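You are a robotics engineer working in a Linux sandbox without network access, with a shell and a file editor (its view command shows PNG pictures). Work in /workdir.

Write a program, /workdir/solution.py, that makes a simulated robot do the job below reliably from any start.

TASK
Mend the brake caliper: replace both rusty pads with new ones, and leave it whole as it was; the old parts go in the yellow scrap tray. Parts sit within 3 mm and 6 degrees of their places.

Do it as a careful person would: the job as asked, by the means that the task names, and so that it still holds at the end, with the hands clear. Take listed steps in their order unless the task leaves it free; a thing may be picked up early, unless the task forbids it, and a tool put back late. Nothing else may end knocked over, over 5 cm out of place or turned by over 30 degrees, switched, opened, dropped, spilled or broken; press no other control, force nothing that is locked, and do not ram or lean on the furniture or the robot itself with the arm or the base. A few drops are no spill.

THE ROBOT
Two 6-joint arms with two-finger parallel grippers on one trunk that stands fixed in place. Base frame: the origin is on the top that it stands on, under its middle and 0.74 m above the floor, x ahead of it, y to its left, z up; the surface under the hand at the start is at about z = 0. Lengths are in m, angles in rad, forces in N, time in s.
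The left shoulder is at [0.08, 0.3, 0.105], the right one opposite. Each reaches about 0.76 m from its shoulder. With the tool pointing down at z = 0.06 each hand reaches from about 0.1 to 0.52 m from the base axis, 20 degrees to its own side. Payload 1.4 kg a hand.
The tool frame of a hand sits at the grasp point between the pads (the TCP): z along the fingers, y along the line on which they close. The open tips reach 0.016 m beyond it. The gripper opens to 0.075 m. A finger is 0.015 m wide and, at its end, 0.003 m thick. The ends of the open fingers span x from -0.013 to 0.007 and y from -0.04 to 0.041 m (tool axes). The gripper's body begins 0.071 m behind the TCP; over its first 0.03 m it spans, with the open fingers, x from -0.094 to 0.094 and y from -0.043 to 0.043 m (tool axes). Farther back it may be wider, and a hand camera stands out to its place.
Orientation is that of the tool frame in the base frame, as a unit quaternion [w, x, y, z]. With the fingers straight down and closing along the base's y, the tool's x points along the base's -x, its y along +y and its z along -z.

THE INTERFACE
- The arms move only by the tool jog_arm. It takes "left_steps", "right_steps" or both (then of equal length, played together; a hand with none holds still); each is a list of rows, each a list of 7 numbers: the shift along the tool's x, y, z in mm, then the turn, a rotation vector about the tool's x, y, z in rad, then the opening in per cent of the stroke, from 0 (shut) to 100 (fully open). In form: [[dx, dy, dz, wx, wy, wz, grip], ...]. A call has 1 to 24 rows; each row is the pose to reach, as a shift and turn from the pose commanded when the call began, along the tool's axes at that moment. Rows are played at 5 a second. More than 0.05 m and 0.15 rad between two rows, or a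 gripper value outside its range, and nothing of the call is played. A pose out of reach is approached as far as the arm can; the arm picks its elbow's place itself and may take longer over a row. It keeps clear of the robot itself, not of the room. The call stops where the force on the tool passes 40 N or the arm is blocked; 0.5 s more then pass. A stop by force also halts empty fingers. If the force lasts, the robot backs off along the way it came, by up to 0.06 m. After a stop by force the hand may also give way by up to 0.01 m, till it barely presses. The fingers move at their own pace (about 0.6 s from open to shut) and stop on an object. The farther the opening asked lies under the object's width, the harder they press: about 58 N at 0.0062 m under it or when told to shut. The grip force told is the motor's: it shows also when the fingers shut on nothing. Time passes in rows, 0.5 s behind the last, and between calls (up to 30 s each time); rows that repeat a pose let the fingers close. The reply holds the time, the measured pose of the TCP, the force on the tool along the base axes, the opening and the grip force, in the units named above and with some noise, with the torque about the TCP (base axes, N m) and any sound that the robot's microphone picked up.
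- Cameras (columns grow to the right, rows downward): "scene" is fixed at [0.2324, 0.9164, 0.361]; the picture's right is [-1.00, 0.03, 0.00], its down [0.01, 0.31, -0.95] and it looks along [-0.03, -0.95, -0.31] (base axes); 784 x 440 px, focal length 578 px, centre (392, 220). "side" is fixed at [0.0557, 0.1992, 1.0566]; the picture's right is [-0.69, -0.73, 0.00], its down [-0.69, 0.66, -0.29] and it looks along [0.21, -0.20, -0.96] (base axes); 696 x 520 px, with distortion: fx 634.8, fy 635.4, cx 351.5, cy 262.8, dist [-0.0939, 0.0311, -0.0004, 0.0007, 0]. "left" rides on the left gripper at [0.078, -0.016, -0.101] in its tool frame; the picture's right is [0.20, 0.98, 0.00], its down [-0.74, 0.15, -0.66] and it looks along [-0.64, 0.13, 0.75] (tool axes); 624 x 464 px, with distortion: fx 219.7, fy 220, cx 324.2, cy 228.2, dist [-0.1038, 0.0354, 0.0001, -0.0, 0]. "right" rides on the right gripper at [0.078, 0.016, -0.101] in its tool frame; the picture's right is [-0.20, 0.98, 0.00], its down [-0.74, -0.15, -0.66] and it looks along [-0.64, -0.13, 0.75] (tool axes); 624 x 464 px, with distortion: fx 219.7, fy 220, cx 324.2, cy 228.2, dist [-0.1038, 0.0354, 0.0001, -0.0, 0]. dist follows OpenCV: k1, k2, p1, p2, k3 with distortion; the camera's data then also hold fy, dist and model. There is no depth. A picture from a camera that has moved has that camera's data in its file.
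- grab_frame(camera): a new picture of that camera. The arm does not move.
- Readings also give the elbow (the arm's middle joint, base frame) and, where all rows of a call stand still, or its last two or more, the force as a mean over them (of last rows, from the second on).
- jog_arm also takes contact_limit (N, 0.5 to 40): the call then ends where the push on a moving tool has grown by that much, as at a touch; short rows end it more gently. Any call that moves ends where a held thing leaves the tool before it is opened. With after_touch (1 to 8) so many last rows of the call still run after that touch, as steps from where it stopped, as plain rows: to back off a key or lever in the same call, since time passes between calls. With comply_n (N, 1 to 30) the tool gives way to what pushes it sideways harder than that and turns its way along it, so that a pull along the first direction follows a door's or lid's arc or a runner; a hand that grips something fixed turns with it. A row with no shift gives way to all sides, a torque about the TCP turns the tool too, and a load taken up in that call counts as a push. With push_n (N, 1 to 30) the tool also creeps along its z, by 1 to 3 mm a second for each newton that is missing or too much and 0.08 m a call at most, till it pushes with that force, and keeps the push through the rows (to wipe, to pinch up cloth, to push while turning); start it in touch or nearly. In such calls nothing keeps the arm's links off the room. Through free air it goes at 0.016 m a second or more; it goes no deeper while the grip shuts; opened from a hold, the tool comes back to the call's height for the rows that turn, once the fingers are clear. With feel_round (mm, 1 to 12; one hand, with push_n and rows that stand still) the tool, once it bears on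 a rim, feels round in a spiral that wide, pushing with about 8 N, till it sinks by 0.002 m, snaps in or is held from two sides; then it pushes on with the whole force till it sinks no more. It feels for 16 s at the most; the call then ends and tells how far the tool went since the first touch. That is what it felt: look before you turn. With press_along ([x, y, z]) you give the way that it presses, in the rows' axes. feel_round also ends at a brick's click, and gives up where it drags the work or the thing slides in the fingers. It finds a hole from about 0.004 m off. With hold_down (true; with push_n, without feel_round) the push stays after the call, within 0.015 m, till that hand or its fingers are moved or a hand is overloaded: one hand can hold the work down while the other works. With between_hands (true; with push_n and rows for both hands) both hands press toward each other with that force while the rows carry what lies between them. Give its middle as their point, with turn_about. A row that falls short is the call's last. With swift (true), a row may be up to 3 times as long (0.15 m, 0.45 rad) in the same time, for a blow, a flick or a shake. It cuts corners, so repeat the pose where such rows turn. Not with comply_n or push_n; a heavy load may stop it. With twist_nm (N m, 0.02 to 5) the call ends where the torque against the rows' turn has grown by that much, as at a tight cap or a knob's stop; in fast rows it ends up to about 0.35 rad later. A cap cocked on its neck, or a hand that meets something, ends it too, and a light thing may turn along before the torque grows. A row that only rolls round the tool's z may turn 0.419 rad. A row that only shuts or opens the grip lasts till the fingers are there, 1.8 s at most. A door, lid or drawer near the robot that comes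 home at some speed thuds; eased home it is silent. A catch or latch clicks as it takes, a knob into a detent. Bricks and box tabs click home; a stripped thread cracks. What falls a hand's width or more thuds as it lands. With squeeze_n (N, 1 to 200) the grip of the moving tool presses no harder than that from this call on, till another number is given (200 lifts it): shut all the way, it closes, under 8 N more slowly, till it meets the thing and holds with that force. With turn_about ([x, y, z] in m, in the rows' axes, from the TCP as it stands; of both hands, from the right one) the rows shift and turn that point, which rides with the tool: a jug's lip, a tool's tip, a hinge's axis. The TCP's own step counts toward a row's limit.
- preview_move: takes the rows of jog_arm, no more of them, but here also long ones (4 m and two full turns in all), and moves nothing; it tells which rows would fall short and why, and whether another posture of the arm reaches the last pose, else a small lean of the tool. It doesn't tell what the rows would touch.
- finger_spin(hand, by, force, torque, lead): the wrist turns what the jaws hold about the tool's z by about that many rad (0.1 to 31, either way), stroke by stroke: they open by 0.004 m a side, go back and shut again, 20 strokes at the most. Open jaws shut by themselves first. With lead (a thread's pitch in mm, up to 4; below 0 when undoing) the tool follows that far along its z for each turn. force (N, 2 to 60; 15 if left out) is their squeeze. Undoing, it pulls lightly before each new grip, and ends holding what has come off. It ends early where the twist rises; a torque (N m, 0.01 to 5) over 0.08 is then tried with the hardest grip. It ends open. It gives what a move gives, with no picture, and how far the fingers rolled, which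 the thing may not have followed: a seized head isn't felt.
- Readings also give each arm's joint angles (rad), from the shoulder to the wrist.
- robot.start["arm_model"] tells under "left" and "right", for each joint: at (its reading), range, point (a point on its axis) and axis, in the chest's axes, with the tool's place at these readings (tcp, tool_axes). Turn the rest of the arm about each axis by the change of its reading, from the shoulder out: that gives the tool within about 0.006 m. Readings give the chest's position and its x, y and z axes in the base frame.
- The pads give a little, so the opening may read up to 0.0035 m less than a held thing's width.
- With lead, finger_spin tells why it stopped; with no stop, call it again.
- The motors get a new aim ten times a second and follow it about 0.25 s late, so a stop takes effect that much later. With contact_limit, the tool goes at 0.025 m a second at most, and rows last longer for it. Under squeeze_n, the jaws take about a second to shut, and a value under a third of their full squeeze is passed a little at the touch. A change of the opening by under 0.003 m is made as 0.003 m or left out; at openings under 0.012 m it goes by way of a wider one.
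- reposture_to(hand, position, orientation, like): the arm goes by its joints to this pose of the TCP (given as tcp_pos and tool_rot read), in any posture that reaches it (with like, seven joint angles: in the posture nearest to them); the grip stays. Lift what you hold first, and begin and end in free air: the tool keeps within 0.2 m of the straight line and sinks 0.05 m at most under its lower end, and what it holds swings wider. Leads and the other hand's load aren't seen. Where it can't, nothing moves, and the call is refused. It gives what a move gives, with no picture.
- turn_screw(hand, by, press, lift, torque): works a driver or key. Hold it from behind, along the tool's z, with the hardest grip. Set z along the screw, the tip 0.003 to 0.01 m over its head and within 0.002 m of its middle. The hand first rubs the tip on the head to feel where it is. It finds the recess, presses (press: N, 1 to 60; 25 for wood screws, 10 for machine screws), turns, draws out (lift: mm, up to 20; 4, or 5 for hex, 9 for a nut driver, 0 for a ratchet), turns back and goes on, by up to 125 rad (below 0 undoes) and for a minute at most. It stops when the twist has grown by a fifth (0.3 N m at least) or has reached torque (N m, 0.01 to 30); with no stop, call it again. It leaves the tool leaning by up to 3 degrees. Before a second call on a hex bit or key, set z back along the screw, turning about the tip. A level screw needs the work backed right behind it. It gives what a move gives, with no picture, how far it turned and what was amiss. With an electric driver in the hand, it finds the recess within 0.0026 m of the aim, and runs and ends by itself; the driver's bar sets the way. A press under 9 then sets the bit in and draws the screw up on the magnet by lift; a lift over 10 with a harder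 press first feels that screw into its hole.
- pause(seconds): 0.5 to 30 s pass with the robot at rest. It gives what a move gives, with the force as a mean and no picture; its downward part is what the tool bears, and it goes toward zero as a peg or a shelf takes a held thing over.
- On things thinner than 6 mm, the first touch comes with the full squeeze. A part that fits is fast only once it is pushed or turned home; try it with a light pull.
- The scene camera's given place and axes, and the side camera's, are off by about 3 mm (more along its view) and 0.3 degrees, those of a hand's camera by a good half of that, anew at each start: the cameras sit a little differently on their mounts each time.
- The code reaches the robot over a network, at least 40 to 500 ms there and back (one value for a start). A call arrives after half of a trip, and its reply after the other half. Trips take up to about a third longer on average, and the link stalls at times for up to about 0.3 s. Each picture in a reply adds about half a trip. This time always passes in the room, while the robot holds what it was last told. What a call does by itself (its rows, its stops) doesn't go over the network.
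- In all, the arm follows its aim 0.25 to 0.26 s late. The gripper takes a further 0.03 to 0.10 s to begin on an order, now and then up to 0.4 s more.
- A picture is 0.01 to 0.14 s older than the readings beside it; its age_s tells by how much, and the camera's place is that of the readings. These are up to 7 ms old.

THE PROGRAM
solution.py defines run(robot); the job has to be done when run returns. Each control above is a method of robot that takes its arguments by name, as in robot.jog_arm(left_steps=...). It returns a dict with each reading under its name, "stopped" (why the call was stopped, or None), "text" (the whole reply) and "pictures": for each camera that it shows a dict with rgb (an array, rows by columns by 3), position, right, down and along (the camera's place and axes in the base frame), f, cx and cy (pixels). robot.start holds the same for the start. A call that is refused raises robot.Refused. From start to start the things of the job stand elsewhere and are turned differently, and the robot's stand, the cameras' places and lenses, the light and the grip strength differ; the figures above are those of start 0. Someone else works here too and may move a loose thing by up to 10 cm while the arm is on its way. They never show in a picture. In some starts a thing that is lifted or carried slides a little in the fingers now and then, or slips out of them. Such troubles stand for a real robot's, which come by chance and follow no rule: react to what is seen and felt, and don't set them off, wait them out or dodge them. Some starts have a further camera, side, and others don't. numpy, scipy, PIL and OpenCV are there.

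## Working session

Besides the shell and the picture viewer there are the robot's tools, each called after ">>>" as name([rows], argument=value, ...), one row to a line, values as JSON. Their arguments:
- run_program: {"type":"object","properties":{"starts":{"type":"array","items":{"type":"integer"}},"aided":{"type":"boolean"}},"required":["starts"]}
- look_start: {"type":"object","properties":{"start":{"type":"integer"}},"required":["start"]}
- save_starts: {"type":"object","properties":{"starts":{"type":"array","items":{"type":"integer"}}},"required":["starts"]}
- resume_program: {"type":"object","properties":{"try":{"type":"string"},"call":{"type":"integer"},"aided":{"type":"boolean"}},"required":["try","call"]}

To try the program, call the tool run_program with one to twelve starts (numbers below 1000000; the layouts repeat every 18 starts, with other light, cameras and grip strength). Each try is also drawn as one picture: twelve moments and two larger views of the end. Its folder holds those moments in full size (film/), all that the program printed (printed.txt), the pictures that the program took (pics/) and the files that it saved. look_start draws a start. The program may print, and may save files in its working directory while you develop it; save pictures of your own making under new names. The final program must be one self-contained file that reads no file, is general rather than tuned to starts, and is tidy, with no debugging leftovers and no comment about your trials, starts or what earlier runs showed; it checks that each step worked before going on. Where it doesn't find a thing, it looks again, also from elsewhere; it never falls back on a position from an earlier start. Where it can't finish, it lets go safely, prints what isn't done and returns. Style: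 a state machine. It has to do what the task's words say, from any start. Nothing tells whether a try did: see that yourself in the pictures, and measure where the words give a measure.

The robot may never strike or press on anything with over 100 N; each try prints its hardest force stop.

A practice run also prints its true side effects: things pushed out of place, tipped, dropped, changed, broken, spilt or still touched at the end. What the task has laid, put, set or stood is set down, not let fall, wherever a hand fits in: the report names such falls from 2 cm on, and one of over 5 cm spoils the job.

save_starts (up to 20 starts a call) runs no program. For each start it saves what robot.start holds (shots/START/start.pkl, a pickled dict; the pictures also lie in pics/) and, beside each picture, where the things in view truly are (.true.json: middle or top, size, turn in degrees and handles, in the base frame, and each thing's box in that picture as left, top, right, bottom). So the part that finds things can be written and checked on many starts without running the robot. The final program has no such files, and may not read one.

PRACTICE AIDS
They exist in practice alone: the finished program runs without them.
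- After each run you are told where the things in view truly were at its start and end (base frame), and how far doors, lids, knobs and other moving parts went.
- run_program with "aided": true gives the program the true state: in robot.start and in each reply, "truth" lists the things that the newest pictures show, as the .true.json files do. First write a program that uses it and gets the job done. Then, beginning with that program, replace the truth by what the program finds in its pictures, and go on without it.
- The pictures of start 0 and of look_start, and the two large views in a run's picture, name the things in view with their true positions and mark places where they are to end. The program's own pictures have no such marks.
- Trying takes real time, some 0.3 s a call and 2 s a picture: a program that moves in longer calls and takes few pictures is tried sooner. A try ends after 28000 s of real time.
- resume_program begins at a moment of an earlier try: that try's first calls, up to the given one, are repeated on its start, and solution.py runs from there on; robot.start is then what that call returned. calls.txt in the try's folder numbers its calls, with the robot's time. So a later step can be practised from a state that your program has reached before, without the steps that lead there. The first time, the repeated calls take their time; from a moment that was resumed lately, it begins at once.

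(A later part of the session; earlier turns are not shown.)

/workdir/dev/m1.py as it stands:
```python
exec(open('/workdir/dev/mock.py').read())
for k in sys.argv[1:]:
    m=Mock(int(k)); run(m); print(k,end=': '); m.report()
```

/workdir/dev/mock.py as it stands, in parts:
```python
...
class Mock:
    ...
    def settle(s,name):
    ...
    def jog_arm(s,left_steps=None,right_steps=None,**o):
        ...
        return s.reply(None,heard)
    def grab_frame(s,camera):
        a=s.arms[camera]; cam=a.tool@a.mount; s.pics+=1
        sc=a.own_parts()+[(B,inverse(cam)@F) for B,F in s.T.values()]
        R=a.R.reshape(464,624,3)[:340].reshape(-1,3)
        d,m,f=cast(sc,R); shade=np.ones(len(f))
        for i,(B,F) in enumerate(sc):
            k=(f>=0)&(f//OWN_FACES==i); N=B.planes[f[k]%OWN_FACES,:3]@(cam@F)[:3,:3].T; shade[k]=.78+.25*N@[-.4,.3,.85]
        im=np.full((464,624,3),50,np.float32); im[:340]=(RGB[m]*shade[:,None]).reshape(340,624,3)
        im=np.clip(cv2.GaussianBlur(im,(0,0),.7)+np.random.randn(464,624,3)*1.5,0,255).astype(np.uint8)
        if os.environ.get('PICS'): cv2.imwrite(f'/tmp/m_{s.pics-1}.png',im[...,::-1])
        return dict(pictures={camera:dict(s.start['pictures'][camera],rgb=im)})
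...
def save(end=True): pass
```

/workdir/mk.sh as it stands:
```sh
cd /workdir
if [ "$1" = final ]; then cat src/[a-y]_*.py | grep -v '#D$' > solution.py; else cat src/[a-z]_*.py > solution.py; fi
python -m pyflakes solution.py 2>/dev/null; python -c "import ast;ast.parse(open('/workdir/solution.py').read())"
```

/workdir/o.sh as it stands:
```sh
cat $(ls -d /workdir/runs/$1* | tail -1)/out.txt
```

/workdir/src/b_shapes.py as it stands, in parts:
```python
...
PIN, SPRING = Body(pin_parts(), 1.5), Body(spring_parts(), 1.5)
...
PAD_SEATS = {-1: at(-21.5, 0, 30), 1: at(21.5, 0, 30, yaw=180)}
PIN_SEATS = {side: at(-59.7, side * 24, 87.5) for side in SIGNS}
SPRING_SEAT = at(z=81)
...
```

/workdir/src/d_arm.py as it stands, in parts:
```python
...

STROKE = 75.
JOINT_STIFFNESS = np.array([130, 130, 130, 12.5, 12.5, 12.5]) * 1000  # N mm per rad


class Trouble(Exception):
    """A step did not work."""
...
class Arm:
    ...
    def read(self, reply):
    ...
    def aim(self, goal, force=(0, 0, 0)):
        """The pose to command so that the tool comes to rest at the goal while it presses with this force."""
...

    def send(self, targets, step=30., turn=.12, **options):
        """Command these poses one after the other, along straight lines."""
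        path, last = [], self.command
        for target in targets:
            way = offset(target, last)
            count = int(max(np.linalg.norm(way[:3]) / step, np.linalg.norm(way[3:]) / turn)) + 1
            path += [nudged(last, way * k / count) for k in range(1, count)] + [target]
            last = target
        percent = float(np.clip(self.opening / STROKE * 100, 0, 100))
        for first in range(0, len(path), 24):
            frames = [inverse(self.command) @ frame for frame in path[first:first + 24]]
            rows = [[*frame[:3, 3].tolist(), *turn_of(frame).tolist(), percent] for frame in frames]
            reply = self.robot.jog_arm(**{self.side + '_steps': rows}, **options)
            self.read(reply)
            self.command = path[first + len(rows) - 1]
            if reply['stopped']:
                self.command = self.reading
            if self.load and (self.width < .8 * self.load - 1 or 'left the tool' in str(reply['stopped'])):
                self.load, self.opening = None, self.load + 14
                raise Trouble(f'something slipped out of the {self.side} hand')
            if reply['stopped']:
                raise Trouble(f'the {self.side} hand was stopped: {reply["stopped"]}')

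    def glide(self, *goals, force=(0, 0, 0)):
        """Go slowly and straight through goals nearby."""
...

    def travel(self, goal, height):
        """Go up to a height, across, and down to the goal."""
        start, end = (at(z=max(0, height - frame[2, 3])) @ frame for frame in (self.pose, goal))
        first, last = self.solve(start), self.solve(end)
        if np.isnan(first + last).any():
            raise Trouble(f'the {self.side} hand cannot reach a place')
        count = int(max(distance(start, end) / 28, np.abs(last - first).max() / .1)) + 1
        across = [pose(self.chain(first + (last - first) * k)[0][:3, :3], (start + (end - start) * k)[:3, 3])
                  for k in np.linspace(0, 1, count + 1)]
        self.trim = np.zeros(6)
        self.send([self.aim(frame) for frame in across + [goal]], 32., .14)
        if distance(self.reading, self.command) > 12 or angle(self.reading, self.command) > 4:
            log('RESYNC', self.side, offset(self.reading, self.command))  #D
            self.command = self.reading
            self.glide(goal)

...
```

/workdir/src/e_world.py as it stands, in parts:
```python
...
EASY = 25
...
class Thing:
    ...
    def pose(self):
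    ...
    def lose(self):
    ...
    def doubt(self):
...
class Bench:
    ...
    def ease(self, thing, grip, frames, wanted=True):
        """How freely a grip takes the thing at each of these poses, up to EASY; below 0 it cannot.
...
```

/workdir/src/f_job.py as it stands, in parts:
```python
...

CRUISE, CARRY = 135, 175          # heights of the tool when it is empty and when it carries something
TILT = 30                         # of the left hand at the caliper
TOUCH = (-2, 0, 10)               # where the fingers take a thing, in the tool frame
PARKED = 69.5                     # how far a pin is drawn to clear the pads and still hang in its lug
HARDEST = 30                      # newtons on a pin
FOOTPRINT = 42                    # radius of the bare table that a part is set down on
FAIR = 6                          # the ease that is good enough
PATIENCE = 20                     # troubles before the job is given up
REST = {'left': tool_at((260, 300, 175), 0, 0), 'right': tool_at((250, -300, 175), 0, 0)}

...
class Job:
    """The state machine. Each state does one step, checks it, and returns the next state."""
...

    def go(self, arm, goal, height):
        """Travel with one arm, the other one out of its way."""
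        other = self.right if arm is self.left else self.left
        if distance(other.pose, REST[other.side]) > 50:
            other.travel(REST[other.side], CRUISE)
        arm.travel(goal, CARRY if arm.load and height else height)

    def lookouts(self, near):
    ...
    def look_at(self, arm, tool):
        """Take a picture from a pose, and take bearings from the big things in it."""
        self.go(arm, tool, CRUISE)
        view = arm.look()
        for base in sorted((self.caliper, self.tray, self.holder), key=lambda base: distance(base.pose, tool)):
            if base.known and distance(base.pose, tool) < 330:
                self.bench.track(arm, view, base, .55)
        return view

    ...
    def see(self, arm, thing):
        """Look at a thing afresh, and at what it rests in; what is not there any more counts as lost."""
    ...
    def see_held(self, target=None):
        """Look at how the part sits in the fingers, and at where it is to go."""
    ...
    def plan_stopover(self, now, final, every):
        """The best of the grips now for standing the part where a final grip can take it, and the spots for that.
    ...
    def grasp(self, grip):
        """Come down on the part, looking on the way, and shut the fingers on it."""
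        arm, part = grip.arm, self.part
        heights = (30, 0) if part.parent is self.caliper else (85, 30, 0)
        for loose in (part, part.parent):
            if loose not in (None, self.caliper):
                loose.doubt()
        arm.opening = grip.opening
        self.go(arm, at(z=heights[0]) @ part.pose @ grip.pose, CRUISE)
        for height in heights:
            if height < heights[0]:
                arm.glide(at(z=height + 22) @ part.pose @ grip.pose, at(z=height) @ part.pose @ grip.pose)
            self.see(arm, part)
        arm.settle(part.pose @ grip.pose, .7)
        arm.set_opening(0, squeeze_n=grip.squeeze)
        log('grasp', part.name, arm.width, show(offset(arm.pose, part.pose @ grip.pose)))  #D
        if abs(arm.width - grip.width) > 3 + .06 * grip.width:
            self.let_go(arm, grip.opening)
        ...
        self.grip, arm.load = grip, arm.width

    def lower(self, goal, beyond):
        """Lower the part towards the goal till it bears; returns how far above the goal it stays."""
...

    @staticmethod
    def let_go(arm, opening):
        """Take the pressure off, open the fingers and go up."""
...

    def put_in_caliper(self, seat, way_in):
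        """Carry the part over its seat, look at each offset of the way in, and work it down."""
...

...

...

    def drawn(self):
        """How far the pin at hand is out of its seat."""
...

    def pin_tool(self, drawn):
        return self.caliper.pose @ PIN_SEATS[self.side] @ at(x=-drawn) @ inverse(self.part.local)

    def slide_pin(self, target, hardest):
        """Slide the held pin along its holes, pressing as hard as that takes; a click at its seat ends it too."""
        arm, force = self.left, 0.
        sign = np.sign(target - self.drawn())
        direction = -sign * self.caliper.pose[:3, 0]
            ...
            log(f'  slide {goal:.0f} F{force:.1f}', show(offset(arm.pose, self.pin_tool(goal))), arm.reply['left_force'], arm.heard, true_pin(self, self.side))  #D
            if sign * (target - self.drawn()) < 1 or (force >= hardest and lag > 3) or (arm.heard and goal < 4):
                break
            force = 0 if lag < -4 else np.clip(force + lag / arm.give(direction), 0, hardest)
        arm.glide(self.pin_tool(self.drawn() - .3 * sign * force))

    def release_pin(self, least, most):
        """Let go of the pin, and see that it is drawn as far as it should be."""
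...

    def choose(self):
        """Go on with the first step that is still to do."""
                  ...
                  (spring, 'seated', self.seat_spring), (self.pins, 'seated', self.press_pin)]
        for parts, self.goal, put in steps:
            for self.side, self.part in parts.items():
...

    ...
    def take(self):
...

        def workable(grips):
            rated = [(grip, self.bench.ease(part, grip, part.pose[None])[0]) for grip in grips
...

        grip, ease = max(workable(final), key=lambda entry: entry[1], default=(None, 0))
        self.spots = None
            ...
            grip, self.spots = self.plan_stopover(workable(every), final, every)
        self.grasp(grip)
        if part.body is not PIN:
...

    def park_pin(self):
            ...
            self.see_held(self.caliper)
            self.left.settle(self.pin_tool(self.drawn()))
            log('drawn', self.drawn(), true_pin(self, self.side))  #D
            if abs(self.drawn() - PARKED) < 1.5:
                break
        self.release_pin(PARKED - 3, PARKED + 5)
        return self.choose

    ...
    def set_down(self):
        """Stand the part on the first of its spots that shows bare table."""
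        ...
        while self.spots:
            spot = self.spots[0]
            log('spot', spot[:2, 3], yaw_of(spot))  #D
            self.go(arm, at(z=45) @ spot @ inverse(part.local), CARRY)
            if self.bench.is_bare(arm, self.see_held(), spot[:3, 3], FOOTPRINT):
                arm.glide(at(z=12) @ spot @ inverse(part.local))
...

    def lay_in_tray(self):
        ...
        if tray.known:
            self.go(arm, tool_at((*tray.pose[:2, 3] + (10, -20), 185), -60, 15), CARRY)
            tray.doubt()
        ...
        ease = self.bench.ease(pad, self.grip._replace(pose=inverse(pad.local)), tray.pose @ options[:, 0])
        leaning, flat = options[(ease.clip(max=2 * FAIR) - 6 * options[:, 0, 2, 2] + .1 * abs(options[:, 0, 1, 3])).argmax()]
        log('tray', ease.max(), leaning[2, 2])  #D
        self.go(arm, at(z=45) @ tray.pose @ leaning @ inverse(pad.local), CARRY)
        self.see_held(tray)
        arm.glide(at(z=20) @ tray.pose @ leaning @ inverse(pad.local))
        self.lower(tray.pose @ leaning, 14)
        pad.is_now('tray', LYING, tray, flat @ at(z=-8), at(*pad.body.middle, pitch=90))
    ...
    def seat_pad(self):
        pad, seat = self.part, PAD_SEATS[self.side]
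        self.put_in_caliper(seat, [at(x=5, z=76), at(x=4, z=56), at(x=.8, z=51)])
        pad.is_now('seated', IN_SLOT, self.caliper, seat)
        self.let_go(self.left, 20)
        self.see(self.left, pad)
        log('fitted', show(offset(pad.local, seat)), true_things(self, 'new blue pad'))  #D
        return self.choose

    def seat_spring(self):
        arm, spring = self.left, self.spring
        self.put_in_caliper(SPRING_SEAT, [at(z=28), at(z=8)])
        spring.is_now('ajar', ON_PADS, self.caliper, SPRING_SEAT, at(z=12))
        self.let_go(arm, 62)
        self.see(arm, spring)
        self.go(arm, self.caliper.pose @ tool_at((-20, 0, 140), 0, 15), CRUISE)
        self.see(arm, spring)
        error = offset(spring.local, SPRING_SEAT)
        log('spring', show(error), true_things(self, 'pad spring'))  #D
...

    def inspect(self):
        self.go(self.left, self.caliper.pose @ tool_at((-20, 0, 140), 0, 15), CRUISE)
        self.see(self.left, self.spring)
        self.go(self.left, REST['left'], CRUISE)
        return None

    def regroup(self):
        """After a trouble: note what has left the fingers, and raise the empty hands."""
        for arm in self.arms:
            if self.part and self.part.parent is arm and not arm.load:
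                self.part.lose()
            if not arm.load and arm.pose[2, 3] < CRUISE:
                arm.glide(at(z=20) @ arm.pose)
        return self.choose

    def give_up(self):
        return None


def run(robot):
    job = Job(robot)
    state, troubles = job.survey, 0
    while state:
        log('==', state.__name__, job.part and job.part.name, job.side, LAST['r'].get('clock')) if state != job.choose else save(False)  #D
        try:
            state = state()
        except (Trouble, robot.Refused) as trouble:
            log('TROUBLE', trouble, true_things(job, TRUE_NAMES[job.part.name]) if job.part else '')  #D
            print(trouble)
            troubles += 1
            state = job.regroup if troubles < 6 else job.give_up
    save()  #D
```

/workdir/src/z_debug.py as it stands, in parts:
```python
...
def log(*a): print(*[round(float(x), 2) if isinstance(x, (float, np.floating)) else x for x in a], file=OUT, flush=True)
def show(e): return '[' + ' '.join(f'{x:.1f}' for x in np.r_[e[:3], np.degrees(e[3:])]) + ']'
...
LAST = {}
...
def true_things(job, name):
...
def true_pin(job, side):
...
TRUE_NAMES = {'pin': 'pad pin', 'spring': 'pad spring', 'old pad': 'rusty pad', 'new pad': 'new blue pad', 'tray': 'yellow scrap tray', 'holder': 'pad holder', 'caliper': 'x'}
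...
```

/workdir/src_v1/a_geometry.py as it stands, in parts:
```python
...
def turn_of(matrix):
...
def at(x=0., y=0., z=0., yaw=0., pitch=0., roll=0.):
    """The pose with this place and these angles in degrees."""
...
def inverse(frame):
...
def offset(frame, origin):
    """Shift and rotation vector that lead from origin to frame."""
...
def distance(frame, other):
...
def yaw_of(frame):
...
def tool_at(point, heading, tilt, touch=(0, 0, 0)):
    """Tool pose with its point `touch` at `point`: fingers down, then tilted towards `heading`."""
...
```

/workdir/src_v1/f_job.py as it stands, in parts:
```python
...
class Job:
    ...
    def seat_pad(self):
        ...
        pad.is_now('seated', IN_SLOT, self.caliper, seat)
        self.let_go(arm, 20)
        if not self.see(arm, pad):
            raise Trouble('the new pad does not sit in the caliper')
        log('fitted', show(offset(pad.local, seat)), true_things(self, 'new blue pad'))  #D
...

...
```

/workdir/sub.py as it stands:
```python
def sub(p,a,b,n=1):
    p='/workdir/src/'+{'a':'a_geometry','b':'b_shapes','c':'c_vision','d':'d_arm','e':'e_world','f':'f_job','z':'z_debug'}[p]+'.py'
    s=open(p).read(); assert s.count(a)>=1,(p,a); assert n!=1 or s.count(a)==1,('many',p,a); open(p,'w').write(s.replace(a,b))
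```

```bash
cd /workdir && for r in 011_start0 014_start1 014_start2 014_start4 014_start8; do echo $r; sh o.sh $r | grep -B1 -E 'pop|snap' | cut -c1-110 | head -6; done; sh o.sh 014_start1 | grep -v '^  #' | grep -B22 -m1 'blocked' | cut -c1-200; sh o.sh 014_start4 | grep -v '^  #' | grep -B6 -m2 'blocked' | cut -c1-200
```

```text
011_start0
  slide 48 F9.0 [-4.0 0.1 -1.8 0.6 -0.5 -0.9] [6.1, -1.3, 3.2]  [(47, 0, 86, -1.0, 1)]
  slide 57 F7.7 [-10.6 -0.1 -4.0 0.2 2.3 -1.3] [3.0, -2.3, 0.4] pop [(63, 1, 85, -1.0, 3)]
--
  #9 n11 pin q0.68 n125 l0.86 [-0.6 0.1 -0.4 -0.1 -3.1 0.4] 
popped 72.78 [(71, 1, 85, 0.0, 3)]
--
014_start1
  slide 44 F11.1 [-0.7 0.7 -1.8 0.7 -0.5 -0.4] [12.1, -2.7, 1.8]  [(40, 0, 87, 0.0, 0)]
  slide 50 F10.9 [-11.6 2.5 -4.7 1.0 2.3 -1.0] [7.6, -1.2, 2.7] pop [(57, 0, 85, -1.0, 3)]
--
  slide 45 F14.4 [-6.5 2.1 -2.8 0.9 0.8 -0.6] [10.0, -1.3, 6.1]  [(48, 0, 86, 0.0, 1)]
  slide 57 F0.0 [-3.2 -0.2 -1.8 0.3 1.1 -0.3] [-0.3, 3.2, 0.4] pop [(60, 0, 86, 0.0, 2)]
--
014_start2
  slide 44 F8.4 [-1.3 -0.8 -0.2 0.7 -1.4 -0.7] [11.2, -1.4, 0.4]  [(38, 0, 87, 0.0, 0)]
  slide 50 F8.1 [-15.0 0.4 -2.8 1.0 2.1 -2.0] [2.6, -2.0, 2.2] pop [(60, 1, 85, -2.0, 3)]
--
  slide 46 F8.2 [-4.8 0.5 -1.6 1.3 -0.4 -0.6] [6.4, -0.6, 3.6]  [(46, 0, 86, 0.0, 1)]
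  slide 55 F0.0 [2.1 -0.7 0.0 0.1 -0.6 0.1] [-0.4, 2.4, 0.5] pop [(52, 0, 87, 0.0, 1)]
014_start4
  slide 44 F12.5 [-0.3 -0.4 -0.7 0.2 -1.0 -0.6] [13.2, -1.2, 1.5]  [(40, 0, 87, 0.0, 0)]
  slide 49 F12.4 [-14.2 1.1 -3.4 0.5 3.3 -1.5] [6.8, 0.5, 0.6] pop [(61, 0, 85, -1.0, 3)]
--
  slide 42 F13.5 [-0.7 -0.9 -0.5 0.4 -0.8 -0.8] [13.5, -0.9, 0.8]  [(38, 0, 87, 0.0, 0)]
  slide 48 F13.3 [-12.4 0.5 -2.8 0.1 3.1 -1.2] [1.7, 0.0, 0.9] pop [(57, 0, 85, -1.0, 3)]
--
014_start8
  slide 44 F12.9 [-1.0 3.6 -0.8 1.6 -0.8 -0.6] [13.6, 1.0, 0.6]  [(40, 0, 87, 0.0, 0)]
  slide 49 F12.5 [-12.0 4.1 -2.9 1.3 2.4 -1.3] [4.1, -1.2, 3.7] pop [(59, 0, 85, -1.0, 3)]
--
  slide 46 F12.0 [-0.5 3.9 -1.4 1.1 -0.1 -0.6] [9.5, 0.4, 3.3]  [(42, 0, 86, -1.0, 1)]
  slide 52 F11.8 [-10.3 3.9 -3.3 1.0 2.8 -1.0] [6.1, -0.1, 2.5] pop [(58, 0, 85, -1.0, 3)]
--
  slide -2 F0.0 [-4.0 0.8 -0.5 0.3 0.5 0.4] [-4.2, 1.0, 2.0]  [(0, 0, 87, 0.0, 1)]
  slide -3 F1.1 [-4.5 0.6 -0.3 0.3 1.2 0.3] [-5.8, 1.2, 2.4]  [(0, 0, 87, 0.0, 1)]
  slide -3 F2.3 [-4.6 0.7 -0.2 0.2 1.3 0.2] [-7.0, 0.2, 1.5]  [(0, 0, 87, 0.0, 1)]
  slide -4 F3.6 [-4.4 0.9 -0.3 -0.0 1.4 0.3] [-8.9, -0.9, 1.4]  [(0, 0, 87, 0.0, 1)]
  slide -4 F4.8 [-4.5 0.7 -0.2 0.1 1.5 0.3] [-11.0, 0.6, 2.7]  [(0, 0, 87, 0.0, 1)]
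  slide -4 F6.0 [-4.5 1.0 0.1 -0.1 1.6 0.2] [-9.9, -1.4, 5.1]  [(0, 0, 87, 0.0, 1)]
  slide -5 F7.2 [-4.4 0.9 0.3 -0.2 1.8 0.2] [-13.8, 0.6, 1.8]  [(0, 0, 87, 0.0, 1)]
  slide -5 F8.4 [-4.5 0.7 0.2 -0.1 1.9 0.2] [-14.8, 0.0, 1.9]  [(0, 0, 87, 0.0, 1)]
  slide -5 F9.6 [-4.7 0.5 0.3 -0.1 1.8 0.2] [-11.4, -0.9, 3.9]  [(0, 0, 87, 0.0, 1)]
  slide -5 F10.9 [-4.4 0.6 0.4 -0.3 1.8 0.3] [-16.3, -0.9, 1.5]  [(0, 0, 87, 0.0, 1)]
  slide -6 F12.1 [-4.4 0.7 0.7 -0.5 1.8 0.3] [-14.5, -3.3, 4.3]  [(0, 0, 87, 0.0, 0)]
  slide -6 F13.3 [-4.4 0.7 0.8 -0.5 1.8 0.4] [-19.9, 1.5, 1.2]  [(0, 0, 87, 0.0, 0)]
  slide -7 F14.4 [-4.5 0.8 1.0 -0.6 2.1 0.5] [-20.4, -2.4, 2.9]  [(0, 0, 87, 0.0, 0)]
  slide -7 F15.7 [-4.6 0.7 0.9 -0.6 2.0 0.5] [-18.7, -1.3, 5.0]  [(0, 0, 87, 0.0, 0)]
  slide -7 F16.9 [-4.5 0.7 1.2 -0.9 2.1 0.4] [-21.7, -2.7, 1.8]  [(0, 0, 87, 0.0, 0)]
  slide -7 F18.1 [-4.4 0.6 1.3 -1.0 2.4 0.5] [-24.6, 0.0, -1.6]  [(0, 0, 87, 0.0, 0)]
  slide -8 F19.3 [-4.5 0.6 1.5 -1.1 2.4 0.5] [-25.0, -0.4, -1.3]  [(0, 0, 87, 0.0, 0)]
  slide -8 F20.5 [-3.9 0.6 1.8 -0.9 2.5 0.6] [-27.2, 1.3, -1.3]  [(0, 0, 87, 0.0, 0)]
  slide -9 F21.6 [-4.2 0.6 1.9 -1.0 2.7 0.7] [-28.1, 0.4, -2.4]  [(0, 0, 87, 0.0, 0)]
  slide -9 F22.7 [-4.3 0.4 2.1 -1.1 2.8 0.7] [-30.4, 2.1, -0.8]  [(0, 0, 87, 0.0, 0)]
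  slide -10 F23.9 [-4.3 0.5 2.2 -1.2 3.0 0.6] [-29.2, -1.2, 0.1]  [(0, 0, 87, 0.0, 0)]
  slide -10 F25.0 [-4.3 0.6 2.3 -1.5 3.1 0.8] [-28.8, -4.0, -0.3]  [(0, 0, 87, 0.0, 0)]
TROUBLE the left hand was stopped: stopped in row 1 (left hand): the arm was blocked; the commanded pose is now the measured one [([-78, 24, 84], -89.0, 94), ([-9, -24, 87], -90.0, 90)]
  slide -12 F26.9 [-1.9 3.0 2.1 -0.1 3.0 0.8] [-27.6, 1.8, 1.5]  [(0, 0, 87, 0.0, 0)]
  slide -12 F27.6 [-1.4 3.4 2.1 -0.0 2.8 0.9] [-31.7, 2.1, 1.4]  [(0, 0, 87, 0.0, 0)]
  slide -12 F28.1 [-1.5 3.2 1.9 0.0 2.8 1.0] [-32.8, 3.2, 3.8]  [(0, 0, 87, 0.0, 0)]
  slide -12 F28.7 [-1.4 3.4 2.0 -0.1 2.7 0.9] [-31.9, -1.6, 6.9]  [(0, 0, 87, 0.0, 0)]
  slide -12 F29.2 [-1.3 3.5 2.1 -0.1 2.8 0.9] [-35.4, -0.1, 2.4]  [(0, 0, 87, 0.0, 0)]
  slide -12 F29.7 [-1.2 3.4 2.0 0.2 2.8 1.1] [-37.0, 2.5, 3.2]  [(0, 0, 87, 0.0, 0)]
TROUBLE the left hand was stopped: stopped in row 1 (left hand): the arm was blocked (hand on something outside); the commanded pose is now the measured one [([-78, 24, 84], -90.0, 94), ([-8, -24, 87]
--
  slide -12 F23.3 [-2.1 3.5 2.1 -0.1 2.0 0.6] [-28.0, -1.7, 6.8]  [(0, 0, 87, -1.0, 0)]
  slide -12 F24.0 [-2.1 3.4 2.0 0.0 1.9 0.7] [-30.8, 2.4, 2.1]  [(0, 0, 87, -1.0, 0)]
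  slide -12 F24.7 [-1.6 3.6 2.4 0.0 2.0 0.7] [-31.7, -3.3, 3.5]  [(0, 0, 87, -1.0, 0)]
  slide -12 F25.3 [-1.7 3.7 2.2 -0.0 2.0 0.8] [-29.6, -2.4, 6.7]  [(0, 0, 87, -1.0, 0)]
  slide -12 F25.9 [-1.4 3.8 2.4 0.0 2.0 0.7] [-33.7, -1.6, 5.2]  [(0, 0, 87, -1.0, 0)]
  slide -12 F26.4 [-1.3 3.9 2.6 -0.0 2.3 0.8] [-32.3, 2.6, -0.5]  [(0, 0, 87, 0.0, 0)]
TROUBLE the left hand was stopped: stopped in row 1 (left hand): the arm was blocked (hand on something outside); the commanded pose is now the measured one [([-78, 24, 84], -90.0, 94), ([-8, -24, 87]
```

```bash
cd /workdir && cp -r src src_v2 && python - <<'E'
from sub import sub
# ---- arm
sub('d','''    def send(self, targets, step=30., turn=.12, **options):
''','''    def rows(self, targets):
        percent = float(np.clip(self.opening / STROKE * 100, 0, 100))
        steps = [inverse(self.command) @ target for target in targets]
        return {self.side + '_steps': [[*step[:3, 3].tolist(), *turn_of(step).tolist(), percent] for step in steps]}

    def send(self, targets, step=30., turn=.12, **options):
''')
sub('d','''        percent = float(np.clip(self.opening / STROKE * 100, 0, 100))
        for first in range(0, len(path), 24):
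            frames = [inverse(self.command) @ frame for frame in path[first:first + 24]]
            rows = [[*frame[:3, 3].tolist(), *turn_of(frame).tolist(), percent] for frame in frames]
            reply = self.robot.jog_arm(**{self.side + '_steps': rows}, **options)
            self.read(reply)
            self.command = path[first + len(rows) - 1]
            if reply['stopped']:
                self.command = self.reading
''','''        for stretch in (path[first:first + 24] for first in range(0, len(path), 24)):
            reply = self.robot.jog_arm(**self.rows(stretch), **options)
            self.read(reply)
            self.command = self.reading if reply['stopped'] else stretch[-1]
''')
sub('d','''    def travel(self, goal, height):
        """Go up to a height, across, and down to the goal."""
''','''    def route(self, goal, height):
        """Commands that lead up to a height, across, and down to the goal."""
''')
sub('d','''        self.trim = np.zeros(6)
        self.send([self.aim(frame) for frame in across + [goal]], 32., .14)
''','''        return [self.aim(frame) for frame in across + [goal]]

    def reaches(self, goal):
        """Whether the robot's own body leaves the way to a goal free."""
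        route = self.route(goal, CRUISE)
        text = self.robot.preview_move(**self.rows(route[:-1:len(route) // 23 + 1] + route[-1:]))['text']
        log('preview', self.side, goal[:3, 3].round(), text[:150]) if 'fall short' in text else 0  #D
        return 'fall short' not in text

    def travel(self, goal, height):
        self.trim = np.zeros(6)
        self.send(self.route(goal, height), 32., .14)
''')
sub('d','''STROKE = 75.
''','''STROKE = 75.
CRUISE, CARRY = 135, 175    # heights of the tool on its way when it is empty and when it carries something
''')
sub('f','''CRUISE, CARRY = 135, 175          # heights of the tool when it is empty and when it carries something
''','')
sub('f','PARKED = 69.5 ','PARKED = 70.5 ')
sub('f','HARDEST = 30 ','HARDEST = 24 ')
# ---- job
sub('f','''    def go(self, arm, goal, height):
        """Travel with one arm, the other one out of its way."""
        other = self.right if arm is self.left else self.left
        if distance(other.pose, REST[other.side]) > 50:
            other.travel(REST[other.side], CRUISE)
        arm.travel(goal, CARRY if arm.load and height else height)
''','''    def make_way(self, arm):
        """Take the other arm out of this one's way."""
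        other = self.right if arm is self.left else self.left
        if distance(other.pose, REST[other.side]) > 50:
            other.travel(REST[other.side], CRUISE)

    def go(self, arm, goal, height=CRUISE):
        self.make_way(arm)
        arm.travel(goal, CARRY if arm.load and height else height)

    def reaches(self, arm, goal):
        self.make_way(arm)
        return arm.reaches(goal)
''')
sub('f','self.go(arm, tool, CRUISE)','self.go(arm, tool)')
sub('f','self.go(arm, at(z=heights[0]) @ part.pose @ grip.pose, CRUISE)','self.go(arm, at(z=heights[0]) @ part.pose @ grip.pose)')
s=open('src/f_job.py').read()
a=s.index('    def lower(self'); b=s.index('    @staticmethod\n    def let_go')
s=s[:a]+'''    def lower(self, goal, beyond, step=9):
        """Lower the part to the goal and beyond, till it bears; returns how far above the goal it stays."""
        arm, part = self.grip.arm, self.part
        height = reached = part.pose[2, 3] - goal[2, 3]
        while height > -beyond and reached - height < 3.5:
            height -= np.clip(height - 3, 2.5, step)
            arm.glide(at(z=height) @ goal @ inverse(part.local))
            reached = part.pose[2, 3] - goal[2, 3]
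            log('  lower', round(height), show(offset(part.pose, goal)), arm.reply[arm.side + '_force'])  #D
        return reached

'''+s[b:]
a=s.index('    def put_in_caliper'); b=s.index('    def drawn')
s=s[:a]+'''    def tool_for(self, frame):
        """The tool pose that brings the held part to a pose in the caliper's frame."""
        return self.caliper.pose @ frame @ inverse(self.part.local)

    def bring_in(self, way_in):
        """Carry the part over the caliper, and look at both at each pose of the way in."""
        arm, first = self.left, self.tool_for(way_in[0])
        self.go(arm, first, 0 if distance(arm.pose, first) < 40 else CARRY)
        for frame in way_in:
            if frame is not way_in[0]:
                arm.glide(self.tool_for(frame))
            self.see_held(self.caliper)
            arm.settle(self.tool_for(frame))

'''+s[b:]
sub_=lambda s,a,b:(s.replace(a,b) if s.count(a)==1 else 1/0)
s=sub_(s,'''        return self.caliper.pose @ PIN_SEATS[self.side] @ at(x=-drawn) @ inverse(self.part.local)
''','''        return self.tool_for(PIN_SEATS[self.side] @ at(x=-drawn))
''')
s=sub_(s,'''        """Slide the held pin along its holes, pressing as hard as that takes; a click at its seat ends it too."""
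        arm, force = self.left, 0.
''','''        """Slide the held pin along its holes, pressing as hard as that takes; returns whether it clicked home."""
        arm, force, clicked = self.left, 0., False
''')
s=sub_(s,'''            if sign * (target - self.drawn()) < 1 or (force >= hardest and lag > 3) or (arm.heard and goal < 4):
                break
''','''            if sign * (target - self.drawn()) < 1 or (force >= hardest and lag > 1) or clicked:
                break
            clicked = bool(arm.heard) and goal < 4
''')
s=sub_(s,'''        arm.glide(self.pin_tool(self.drawn() - .3 * sign * force))
''','''        arm.glide(self.pin_tool(self.drawn() - .3 * sign * force))
        return clicked
''')
s=sub_(s,'''        self.left.settle(self.pin_tool(self.drawn()))
        self.slide_pin(-12, HARDEST)
        self.release_pin(-5, 2)
        return self.choose
''','''        """Press the pin home; where it jams on the way, draw it back and line it up anew."""
        for _ in range(3):
            self.left.settle(self.pin_tool(self.drawn()))
            clicked = self.slide_pin(-15, HARDEST)
            if clicked or self.drawn() < 3:
                break
            self.slide_pin(min(self.drawn() + 12, PARKED), HARDEST)
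            self.see_held(self.caliper)
        self.release_pin(-5, 5 if clicked else 3.5)
        return self.choose
''')
a=s.index('        grip, ease = max(workable(final)'); b=s.index('        self.grasp(grip)')
a0=s.index('        def workable(grips)')
s=s[:a0]+'''        rated = [(grip, self.bench.ease(part, grip, part.pose[None])[0]) for grip in final + every
                 if grip.opening < STROKE or part.pose[2, 2] < .9]
        rated = [(final[0], EASY)] if in_caliper else [entry for entry in rated if entry[1] > 0]
        while rated:
            direct = [entry for entry in rated if entry[1] >= FAIR and any(entry[0] is grip for grip in final)]
            if direct and self.goal != 'table':
                grip, self.spots = max(direct, key=lambda entry: entry[1])[0], None
            else:
                grip, self.spots = self.plan_stopover(rated, final, every)
            if in_caliper or self.reaches(grip.arm, part.pose @ grip.pose):
                break
            rated = [entry for entry in rated if entry[0] is not grip]
        else:
            part.lose()
            raise Trouble(f'there is no way to take the {part.name}')
'''+s[b:]
s=sub_(s,'''            spot = self.spots[0]
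            log('spot', spot[:2, 3], yaw_of(spot))  #D
            self.go(arm, at(z=45) @ spot @ inverse(part.local), CARRY)
''','''            spot = self.spots.pop(0)
            log('spot', spot[:2, 3], yaw_of(spot))  #D
            if not self.reaches(arm, spot @ inverse(part.local)):
                continue
            self.go(arm, at(z=45) @ spot @ inverse(part.local))
''')
s=sub_(s,"-60, 15), CARRY)","-60, 15))")
s=sub_(s,'''        leaning, flat = options[(ease.clip(max=2 * FAIR) - 6 * options[:, 0, 2, 2] + .1 * abs(options[:, 0, 1, 3])).argmax()]
        log('tray', ease.max(), leaning[2, 2])  #D
        self.go(arm, at(z=45) @ tray.pose @ leaning @ inverse(pad.local), CARRY)
        self.see_held(tray)
        arm.glide(at(z=20) @ tray.pose @ leaning @ inverse(pad.local))
''','''        score = ease.clip(max=2 * FAIR) - 6 * options[:, 0, 2, 2] + .1 * abs(options[:, 0, 1, 3])
        for leaning, flat in options[[k for k in np.argsort(-score) if ease[k] > 0]]:
            if self.reaches(arm, tray.pose @ leaning @ inverse(pad.local)):
                break
        else:
            raise Trouble('the hand cannot get into the tray')
        log('tray', ease.max(), leaning[2, 2])  #D
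        self.go(arm, at(z=45) @ tray.pose @ leaning @ inverse(pad.local))
        self.see_held(tray)
        arm.glide(at(z=20) @ tray.pose @ leaning @ inverse(pad.local))
        arm.settle(at(z=20) @ tray.pose @ leaning @ inverse(pad.local), 1)
''')
s=sub_(s,'''        pad, seat = self.part, PAD_SEATS[self.side]
        self.put_in_caliper(seat, [at(x=5, z=76), at(x=4, z=56), at(x=.8, z=51)])
''','''        """Ease the pad into the mouth of its pocket, trying a little aside where it catches, and lower it."""
        arm, pad, seat = self.left, self.part, PAD_SEATS[self.side]
        self.bring_in([seat @ at(x=x, z=z) for x, z in ((5, 76), (4, 57), (1.8, 52))])
        for x, y in ((1.8, 0), (3, 2.2), (3, -2.2), (.3, 0), (4.5, 0), (1.8, 4.2), (1.8, -4.2)):
            arm.glide(self.tool_for(seat @ at(x, y, 52)))
            arm.settle(self.tool_for(seat @ at(x, y, 52)))
            if self.lower(self.caliper.pose @ seat @ at(x, y, 36), 0, 3) < 2.5:
                if self.lower(self.caliper.pose @ seat @ at(x - 1.2, y), 6) < 4:
                    break
            log('CAUGHT', x, y)  #D
        else:
            arm.glide(self.tool_for(seat @ at(x=2, z=76)))
            pad.doubt()
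            raise Trouble('the new pad does not go in')
''')
s=sub_(s,'''        self.let_go(self.left, 20)
        self.see(self.left, pad)
''','''        self.let_go(arm, 20)
        self.see(arm, pad)
''')
s=sub_(s,'''        self.put_in_caliper(SPRING_SEAT, [at(z=28), at(z=8)])
''','''        self.bring_in([SPRING_SEAT @ at(z=z) for z in (28, 10)])
        self.lower(self.caliper.pose @ SPRING_SEAT, 6)
''')
s=sub_(s,'''        self.go(arm, self.caliper.pose @ tool_at((-20, 0, 140), 0, 15), CRUISE)
        self.see(arm, spring)
        error''','''        self.go(arm, self.caliper.pose @ OVERVIEW)
        self.see(arm, spring)
        error''')
s=sub_(s,'''REST = {''','''OVERVIEW = tool_at((-20, 0, 140), 0, 15)    # in the caliper's frame
REST = {''')
a=s.index('    def inspect'); b=s.index('    def regroup')
s=s[:a]+'''    def inspect(self):
        """See from above that both pins are still home, and take the hands away."""
        self.go(self.left, self.caliper.pose @ OVERVIEW @ at(x=25))
        for self.side, self.part in self.pins.items():
            self.see(self.left, self.part)
            log('final', self.drawn(), true_pin(self, self.side))  #D
            if self.drawn() > 5:
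                self.part.place = 'ajar'
                raise Trouble('a pin is not home')
        self.make_way(self.right)
        print('Both pads are replaced, and the caliper is whole again.')

'''+s[b:]
a=s.index('    def give_up')
s=s[:a]+'''    def give_up(self):
        """Tell what is not done, put down what is held, and take the hands away."""
        for parts, goal, _ in self.steps()[-4:]:
            for part in parts.values():
                if part.place != goal:
                    print(f'Not done: a {part.name} is not in its place.')
        if self.left.load and self.part.body is PIN:
            self.let_go(self.left, self.grip.opening)
        elif self.left.load or self.right.load:
            self.spots = self.plan_stopover([(self.grip, EASY)], [self.grip], [])[1]
            self.set_down()
        for arm in self.arms:
            self.make_way(arm)


def run(robot):
    job = Job(robot)
    state, patience = job.survey, PATIENCE
    while state:
        log('==', state.__name__, job.part and job.part.name, job.side, LAST['r'].get('clock')) if state != job.choose else save(False)  #D
        patience -= state == job.take
        try:
            state = state() if patience > 0 else job.give_up()
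        except (Trouble, robot.Refused, np.linalg.LinAlgError) as trouble:
            log('TROUBLE', trouble, true_things(job, TRUE_NAMES[job.part.name]) if job.part else '')  #D
            print(f'Trouble: {trouble}.')
            state = job.regroup if patience > 0 else None
            patience -= 1
    save()  #D
'''
a=s.index('    def choose'); b=s.index('        for parts, self.goal, put in steps')
s=s[:a]+'''    def steps(self):
        """The steps that count now, in their order: the parts, where they are to go, and the state that puts them."""
        refit = any(pad.place != 'seated' for pad in self.new_pads.values())
        spring = {0: self.spring}
        return ([(self.pins, 'parked', self.park_pin)] * (refit or self.spring.place != 'seated')
                + [(spring, 'table', self.set_down)] * refit
                + [(self.old_pads, 'tray', self.lay_in_tray), (self.new_pads, 'seated', self.seat_pad),
                   (spring, 'seated', self.seat_spring), (self.pins, 'seated', self.press_pin)])

    def choose(self):
        """Go on with the first step that is still to do."""
        if not self.caliper.known:
            return self.survey
'''+s[b:].replace('put in steps:','put in self.steps():')
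s=sub_(s,"PATIENCE = 20                     # troubles before the job is given up","PATIENCE = 32                     # grasps and troubles before the job is given up")
open('src/f_job.py','w').write(s)
m=open('dev/mock.py').read()
m=m.replace("    def grab_frame","    def preview_move(s,**k):\n        assert len(list(k.values())[0])<=24; return dict(text='every row is in reach')\n    def grab_frame")
open('dev/mock.py','w').write(m)
E
sh mk.sh; (python dev/m1.py 8 & python dev/m1.py 2; wait)
```

```text
Both pads are replaced, and the caliper is whole again.
8: spring 0.1 0; pin-1 0.0 0; old-1 [ 15. -37.  12.]; new-1 0.6 0; pin1 0.0 0; old1 [10. 51. 12.]; new1 0.4 0; 236 calls 70 pics 352 /tmp/mock_4490.txt
Both pads are replaced, and the caliper is whole again.
2: spring 0.1 0; pin-1 0.0 0; old-1 [ -0. -45.  12.]; new-1 0.6 0; pin1 0.0 0; old1 [15. 45. 12.]; new1 0.4 0; 268 calls 83 pics 413 /tmp/mock_4491.txt
```

>>> run_program(starts=[1,2,3,4,5,6], aided=true)

```text
start 1: the program ran to its end; ended at 450 s after 391 calls; force stops 0; side effects: none; picture: runs/017_start1/film.png
truly, at the start (base frame, m): new blue pad middle [0.206, -0.105, 0.043], turned -90.0 degrees; new blue pad middle [0.276, -0.105, 0.043], turned -90.0 degrees; pad spring middle [0.36, 0.1, 0.087], turned -90.0 degrees; pad pin middle [0.352, 0.124, 0.087], turned -90.0 degrees; pad pin middle [0.352, 0.076, 0.087], turned -90.0 degrees; rusty pad middle [0.346, 0.1, 0.063], turned -90.0 degrees; rusty pad middle [0.374, 0.1, 0.063], turned 90.0 degrees; scrap top [0.32, 0.355, 0.004], turned -90.0 degrees; yellow scrap tray middle [0.32, 0.355, 0.014], turned -90.0 degrees; leaflet middle [0.55, 0.222, 0.133], turned -92.0 degrees; pad holder middle [0.241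, -0.105, 0.013], turned -90.0 degrees; brake fluid bottle middle [0.68, -0.32, 0.088], turned -90.0 degrees; copper grease can middle [0.67, -0.42, 0.108], turned -105.0 degrees; brake pad box middle [0.67, 0.59, 0.038], turned -86.0 degrees; engine oil bottle middle [0.67, -0.65, 0.112], turned -82.0 degrees
truly, at the end (base frame, m): new blue pad middle [0.346, 0.101, 0.063], turned -90.0 degrees; new blue pad middle [0.374, 0.101, 0.063], turned 90.0 degrees; pad spring middle [0.361, 0.101, 0.087], turned -90.0 degrees; pad pin middle [0.352, 0.124, 0.087], turned -90.0 degrees; pad pin middle [0.352, 0.076, 0.087], turned -90.0 degrees; rusty pad middle [0.318, 0.31, 0.012], turned 0.0 degrees; rusty pad middle [0.317, 0.401, 0.012], turned 174.0 degrees; scrap top [0.32, 0.355, 0.004], turned -90.0 degrees; yellow scrap tray middle [0.32, 0.355, 0.014], turned -90.0 degrees; pad holder middle [0.24, -0.105, 0.013], turned -90.0 degrees; leaflet middle [0.55, 0.222, 0.133], turned -92.0 degrees; brake fluid bottle middle [0.68, -0.32, 0.088], turned -90.0 degrees; copper grease can middle [0.67, -0.42, 0.108], turned -105.0 degrees
Both pads are replaced, and the caliper is whole again.

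start 2: the program ran to its end; ended at 858 s after 511 calls; force stops 0; side effects: none; picture: runs/017_start2/film.png
truly, at the start (base frame, m): new blue pad middle [0.358, -0.265, 0.043], turned -84.0 degrees; new blue pad middle [0.428, -0.258, 0.043], turned -84.0 degrees; pad spring middle [0.36, -0.05, 0.087], turned -90.0 degrees; pad pin middle [0.352, -0.026, 0.087], turned -90.0 degrees; pad pin middle [0.352, -0.074, 0.087], turned -90.0 degrees; rusty pad middle [0.346, -0.05, 0.063], turned -90.0 degrees; rusty pad middle [0.374, -0.05, 0.063], turned 90.0 degrees; scrap top [0.32, 0.205, 0.004], turned -90.0 degrees; pad holder middle [0.393, -0.261, 0.013], turned -84.0 degrees; yellow scrap tray middle [0.32, 0.205, 0.014], turned -90.0 degrees; leaflet middle [0.595, 0.104, 0.133], turned -86.0 degrees; brake pad box middle [0.67, 0.44, 0.038], turned -86.0 degrees; brake fluid bottle middle [0.68, -0.47, 0.088], turned -90.0 degrees; copper grease can middle [0.67, -0.57, 0.108], turned -105.0 degrees
truly, at the end (base frame, m): new blue pad middle [0.346, -0.049, 0.063], turned -90.0 degrees; new blue pad middle [0.374, -0.05, 0.063], turned 90.0 degrees; pad spring middle [0.361, -0.044, 0.09], turned -90.0 degrees; pad pin middle [0.281, -0.027, 0.084], turned -86.0 degrees; pad pin middle [0.281, -0.074, 0.084], turned -90.0 degrees; rusty pad middle [0.321, 0.162, 0.012], turned 4.0 degrees; rusty pad middle [0.331, 0.251, 0.012], turned 161.0 degrees; scrap top [0.32, 0.205, 0.004], turned -90.0 degrees; yellow scrap tray middle [0.32, 0.205, 0.014], turned -90.0 degrees; pad holder middle [0.393, -0.261, 0.013], turned -84.0 degrees; leaflet middle [0.595, 0.104, 0.133], turned -86.0 degrees
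Trouble: the spring is not where it was.
Trouble: the spring is not where it was.
Trouble: the spring is not where it was.
Trouble: the spring is not where it was.
Trouble: the spring is not where it was.
Trouble: the spring is not where it was.
Trouble: the spring is not where it was.
Trouble: the spring is not where it was.
Trouble: the spring is not where it was.
Trouble: the spring is not where it was.
Trouble: the spring is not where it was.
Not done: a spring is not in its place.
Not done: a pin is not in its place.
Not done: a pin is not in its place.

start 3: the program ran to its end; ended at 580 s after 462 calls; force stops 0; side effects: none; picture: runs/017_start3/film.png
truly, at the start (base frame, m): new blue pad middle [0.33, -0.314, 0.043], turned -79.0 degrees; new blue pad middle [0.399, -0.3, 0.043], turned -79.0 degrees; pad spring middle [0.31, -0.05, 0.087], turned -90.0 degrees; pad pin middle [0.302, -0.026, 0.087], turned -90.0 degrees; pad pin middle [0.302, -0.074, 0.087], turned -90.0 degrees; rusty pad middle [0.296, -0.05, 0.063], turned -90.0 degrees; rusty pad middle [0.324, -0.05, 0.063], turned 90.0 degrees; scrap top [0.27, 0.205, 0.004], turned -90.0 degrees; pad holder middle [0.365, -0.307, 0.013], turned -79.0 degrees; yellow scrap tray middle [0.27, 0.205, 0.014], turned -90.0 degrees; brake pad box middle [0.62, 0.44, 0.038], turned -86.0 degrees; brake fluid bottle middle [0.63, -0.47, 0.088], turned -90.0 degrees; leaflet middle [0.528, 0.017, 0.133], turned -96.0 degrees; copper grease can middle [0.62, -0.57, 0.108], turned -105.0 degrees
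truly, at the end (base frame, m): new blue pad middle [0.296, -0.051, 0.063], turned -90.0 degrees; new blue pad middle [0.324, -0.051, 0.063], turned 90.0 degrees; pad spring middle [0.31, -0.05, 0.087], turned -90.0 degrees; pad pin middle [0.302, -0.026, 0.087], turned -90.0 degrees; pad pin middle [0.302, -0.074, 0.087], turned -90.0 degrees; rusty pad middle [0.283, 0.163, 0.012], turned 1.0 degrees; rusty pad middle [0.285, 0.253, 0.012], turned 161.0 degrees; scrap top [0.27, 0.205, 0.004], turned -90.0 degrees; yellow scrap tray middle [0.27, 0.205, 0.014], turned -90.0 degrees; pad holder middle [0.364, -0.307, 0.013], turned -79.0 degrees; leaflet middle [0.528, 0.017, 0.133], turned -96.0 degrees; brake pad box middle [0.62, 0.44, 0.038], turned -86.0 degrees; brake fluid bottle middle [0.63, -0.47, 0.088], turned -90.0 degrees
Trouble: something slipped out of the left hand.
Trouble: something slipped out of the right hand.
Trouble: the spring does not lie in the notches.
Both pads are replaced, and the caliper is whole again.

start 4: the program ran to its end; ended at 436 s after 414 calls; force stops 0; side effects: none; picture: runs/017_start4/film.png
truly, at the start (base frame, m): new blue pad middle [0.301, -0.082, 0.043], turned -88.0 degrees; new blue pad middle [0.371, -0.08, 0.043], turned -88.0 degrees; pad spring middle [0.26, 0.1, 0.087], turned -90.0 degrees; pad pin middle [0.252, 0.124, 0.087], turned -90.0 degrees; pad pin middle [0.252, 0.076, 0.087], turned -90.0 degrees; rusty pad middle [0.246, 0.1, 0.063], turned -90.0 degrees; rusty pad middle [0.274, 0.1, 0.063], turned 90.0 degrees; scrap top [0.22, 0.355, 0.004], turned -90.0 degrees; yellow scrap tray middle [0.22, 0.355, 0.014], turned -90.0 degrees; leaflet middle [0.464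, 0.237, 0.133], turned -83.0 degrees; brake fluid bottle middle [0.58, -0.32, 0.088], turned -90.0 degrees; copper grease can middle [0.57, -0.42, 0.108], turned -105.0 degrees; pad holder middle [0.336, -0.081, 0.013], turned -88.0 degrees; engine oil bottle middle [0.57, -0.65, 0.112], turned -82.0 degrees; brake pad box middle [0.57, 0.59, 0.038], turned -86.0 degrees
truly, at the end (base frame, m): new blue pad middle [0.246, 0.101, 0.063], turned -90.0 degrees; new blue pad middle [0.274, 0.101, 0.063], turned 90.0 degrees; pad spring middle [0.261, 0.101, 0.087], turned -90.0 degrees; pad pin middle [0.252, 0.124, 0.087], turned -90.0 degrees; pad pin middle [0.252, 0.076, 0.087], turned -90.0 degrees; rusty pad middle [0.231, 0.305, 0.012], turned -12.0 degrees; rusty pad middle [0.227, 0.408, 0.012], turned -141.0 degrees; scrap top [0.219, 0.357, 0.004], turned -90.0 degrees; yellow scrap tray middle [0.219, 0.357, 0.014], turned -90.0 degrees; leaflet middle [0.464, 0.237, 0.133], turned -83.0 degrees; pad holder middle [0.336, -0.081, 0.013], turned -88.0 degrees; brake fluid bottle middle [0.58, -0.32, 0.088], turned -90.0 degrees; copper grease can middle [0.57, -0.42, 0.108], turned -105.0 degrees; brake pad box middle [0.57, 0.59, 0.038], turned -86.0 degrees
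Both pads are replaced, and the caliper is whole again.

start 5: the program ran to its end; ended at 530 s after 434 calls; force stops 0; side effects: none; picture: runs/017_start5/film.png
truly, at the start (base frame, m): new blue pad middle [0.293, -0.136, 0.043], turned -93.0 degrees; new blue pad middle [0.363, -0.14, 0.043], turned -93.0 degrees; pad spring middle [0.36, 0.1, 0.087], turned -90.0 degrees; pad pin middle [0.352, 0.124, 0.087], turned -90.0 degrees; pad pin middle [0.352, 0.076, 0.087], turned -90.0 degrees; rusty pad middle [0.346, 0.1, 0.063], turned -90.0 degrees; rusty pad middle [0.374, 0.1, 0.063], turned 90.0 degrees; scrap top [0.32, 0.355, 0.004], turned -90.0 degrees; yellow scrap tray middle [0.32, 0.355, 0.014], turned -90.0 degrees; pad holder middle [0.328, -0.138, 0.013], turned -93.0 degrees; leaflet middle [0.572, 0.16, 0.133], turned -73.0 degrees; brake fluid bottle middle [0.68, -0.32, 0.088], turned -90.0 degrees; copper grease can middle [0.67, -0.42, 0.108], turned -105.0 degrees; brake pad box middle [0.67, 0.59, 0.038], turned -86.0 degrees; engine oil bottle middle [0.67, -0.65, 0.112], turned -82.0 degrees
truly, at the end (base frame, m): new blue pad middle [0.346, 0.1, 0.063], turned -90.0 degrees; new blue pad middle [0.374, 0.1, 0.063], turned 90.0 degrees; pad spring middle [0.361, 0.1, 0.087], turned -91.0 degrees; pad pin middle [0.352, 0.124, 0.087], turned -90.0 degrees; pad pin middle [0.352, 0.076, 0.087], turned -90.0 degrees; rusty pad middle [0.318, 0.308, 0.012], turned 1.0 degrees; rusty pad middle [0.316, 0.402, 0.012], turned 175.0 degrees; scrap top [0.32, 0.355, 0.004], turned -90.0 degrees; yellow scrap tray middle [0.32, 0.355, 0.014], turned -90.0 degrees; pad holder middle [0.328, -0.138, 0.013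], turned -94.0 degrees; leaflet middle [0.572, 0.16, 0.133], turned -73.0 degrees; brake fluid bottle middle [0.68, -0.32, 0.088], turned -90.0 degrees; copper grease can middle [0.67, -0.42, 0.108], turned -105.0 degrees
Trouble: the pin is not where it was.
Both pads are replaced, and the caliper is whole again.

start 6: the program ran to its end; ended at 1141 s after 661 calls; force stops 0; side effects: none; picture: runs/017_start6/film.png
truly, at the start (base frame, m): new blue pad middle [0.25, -0.17, 0.043], turned -66.0 degrees; new blue pad middle [0.314, -0.141, 0.043], turned -66.0 degrees; pad spring middle [0.36, 0.1, 0.087], turned -90.0 degrees; pad pin middle [0.352, 0.124, 0.087], turned -90.0 degrees; pad pin middle [0.352, 0.076, 0.087], turned -90.0 degrees; rusty pad middle [0.346, 0.1, 0.063], turned -90.0 degrees; rusty pad middle [0.374, 0.1, 0.063], turned 90.0 degrees; scrap top [0.32, 0.355, 0.004], turned -90.0 degrees; yellow scrap tray middle [0.32, 0.355, 0.014], turned -90.0 degrees; pad holder middle [0.282, -0.156, 0.013], turned -66.0 degrees; leaflet middle [0.631, 0.219, 0.133], turned -89.0 degrees; brake fluid bottle middle [0.68, -0.32, 0.088], turned -90.0 degrees; copper grease can middle [0.67, -0.42, 0.108], turned -105.0 degrees; brake pad box middle [0.67, 0.59, 0.038], turned -86.0 degrees; engine oil bottle middle [0.67, -0.65, 0.112], turned -82.0 degrees
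truly, at the end (base frame, m): new blue pad middle [0.346, 0.1, 0.063], turned -90.0 degrees; new blue pad middle [0.374, 0.101, 0.063], turned 90.0 degrees; pad spring middle [0.361, 0.106, 0.09], turned 91.0 degrees; pad pin middle [0.28, 0.124, 0.083], turned -88.0 degrees; pad pin middle [0.282, 0.076, 0.084], turned -90.0 degrees; rusty pad middle [0.318, 0.314, 0.012], turned 3.0 degrees; rusty pad middle [0.319, 0.403, 0.012], turned 173.0 degrees; scrap top [0.32, 0.355, 0.004], turned -90.0 degrees; yellow scrap tray middle [0.32, 0.355, 0.014], turned -90.0 degrees; pad holder middle [0.282, -0.155, 0.013], turned -66.0 degrees; leaflet middle [0.631, 0.219, 0.133], turned -89.0 degrees; copper grease can middle [0.67, -0.42, 0.108], turned -105.0 degrees; brake fluid bottle middle [0.68, -0.32, 0.088], turned -90.0 degrees
Trouble: something slipped out of the left hand.
Trouble: something slipped out of the left hand.
Trouble: the spring is not where it was.
Trouble: there is no way to take the spring.
Trouble: there is no way to take the spring.
Trouble: the spring is not to be found.
Trouble: the spring is not to be found.
Trouble: the spring is not to be found.
Trouble: the spring is not to be found.
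Trouble: the spring is not to be found.
Trouble: there is no way to take the spring.
Trouble: the spring is not to be found.
Trouble: the spring is not to be found.
Trouble: the spring is not to be found.
Trouble: there is no way to take the spring.
Trouble: the spring is not to be found.
Not done: a spring is not in its place.
Not done: a pin is not in its place.
Not done: a pin is not in its place.
```

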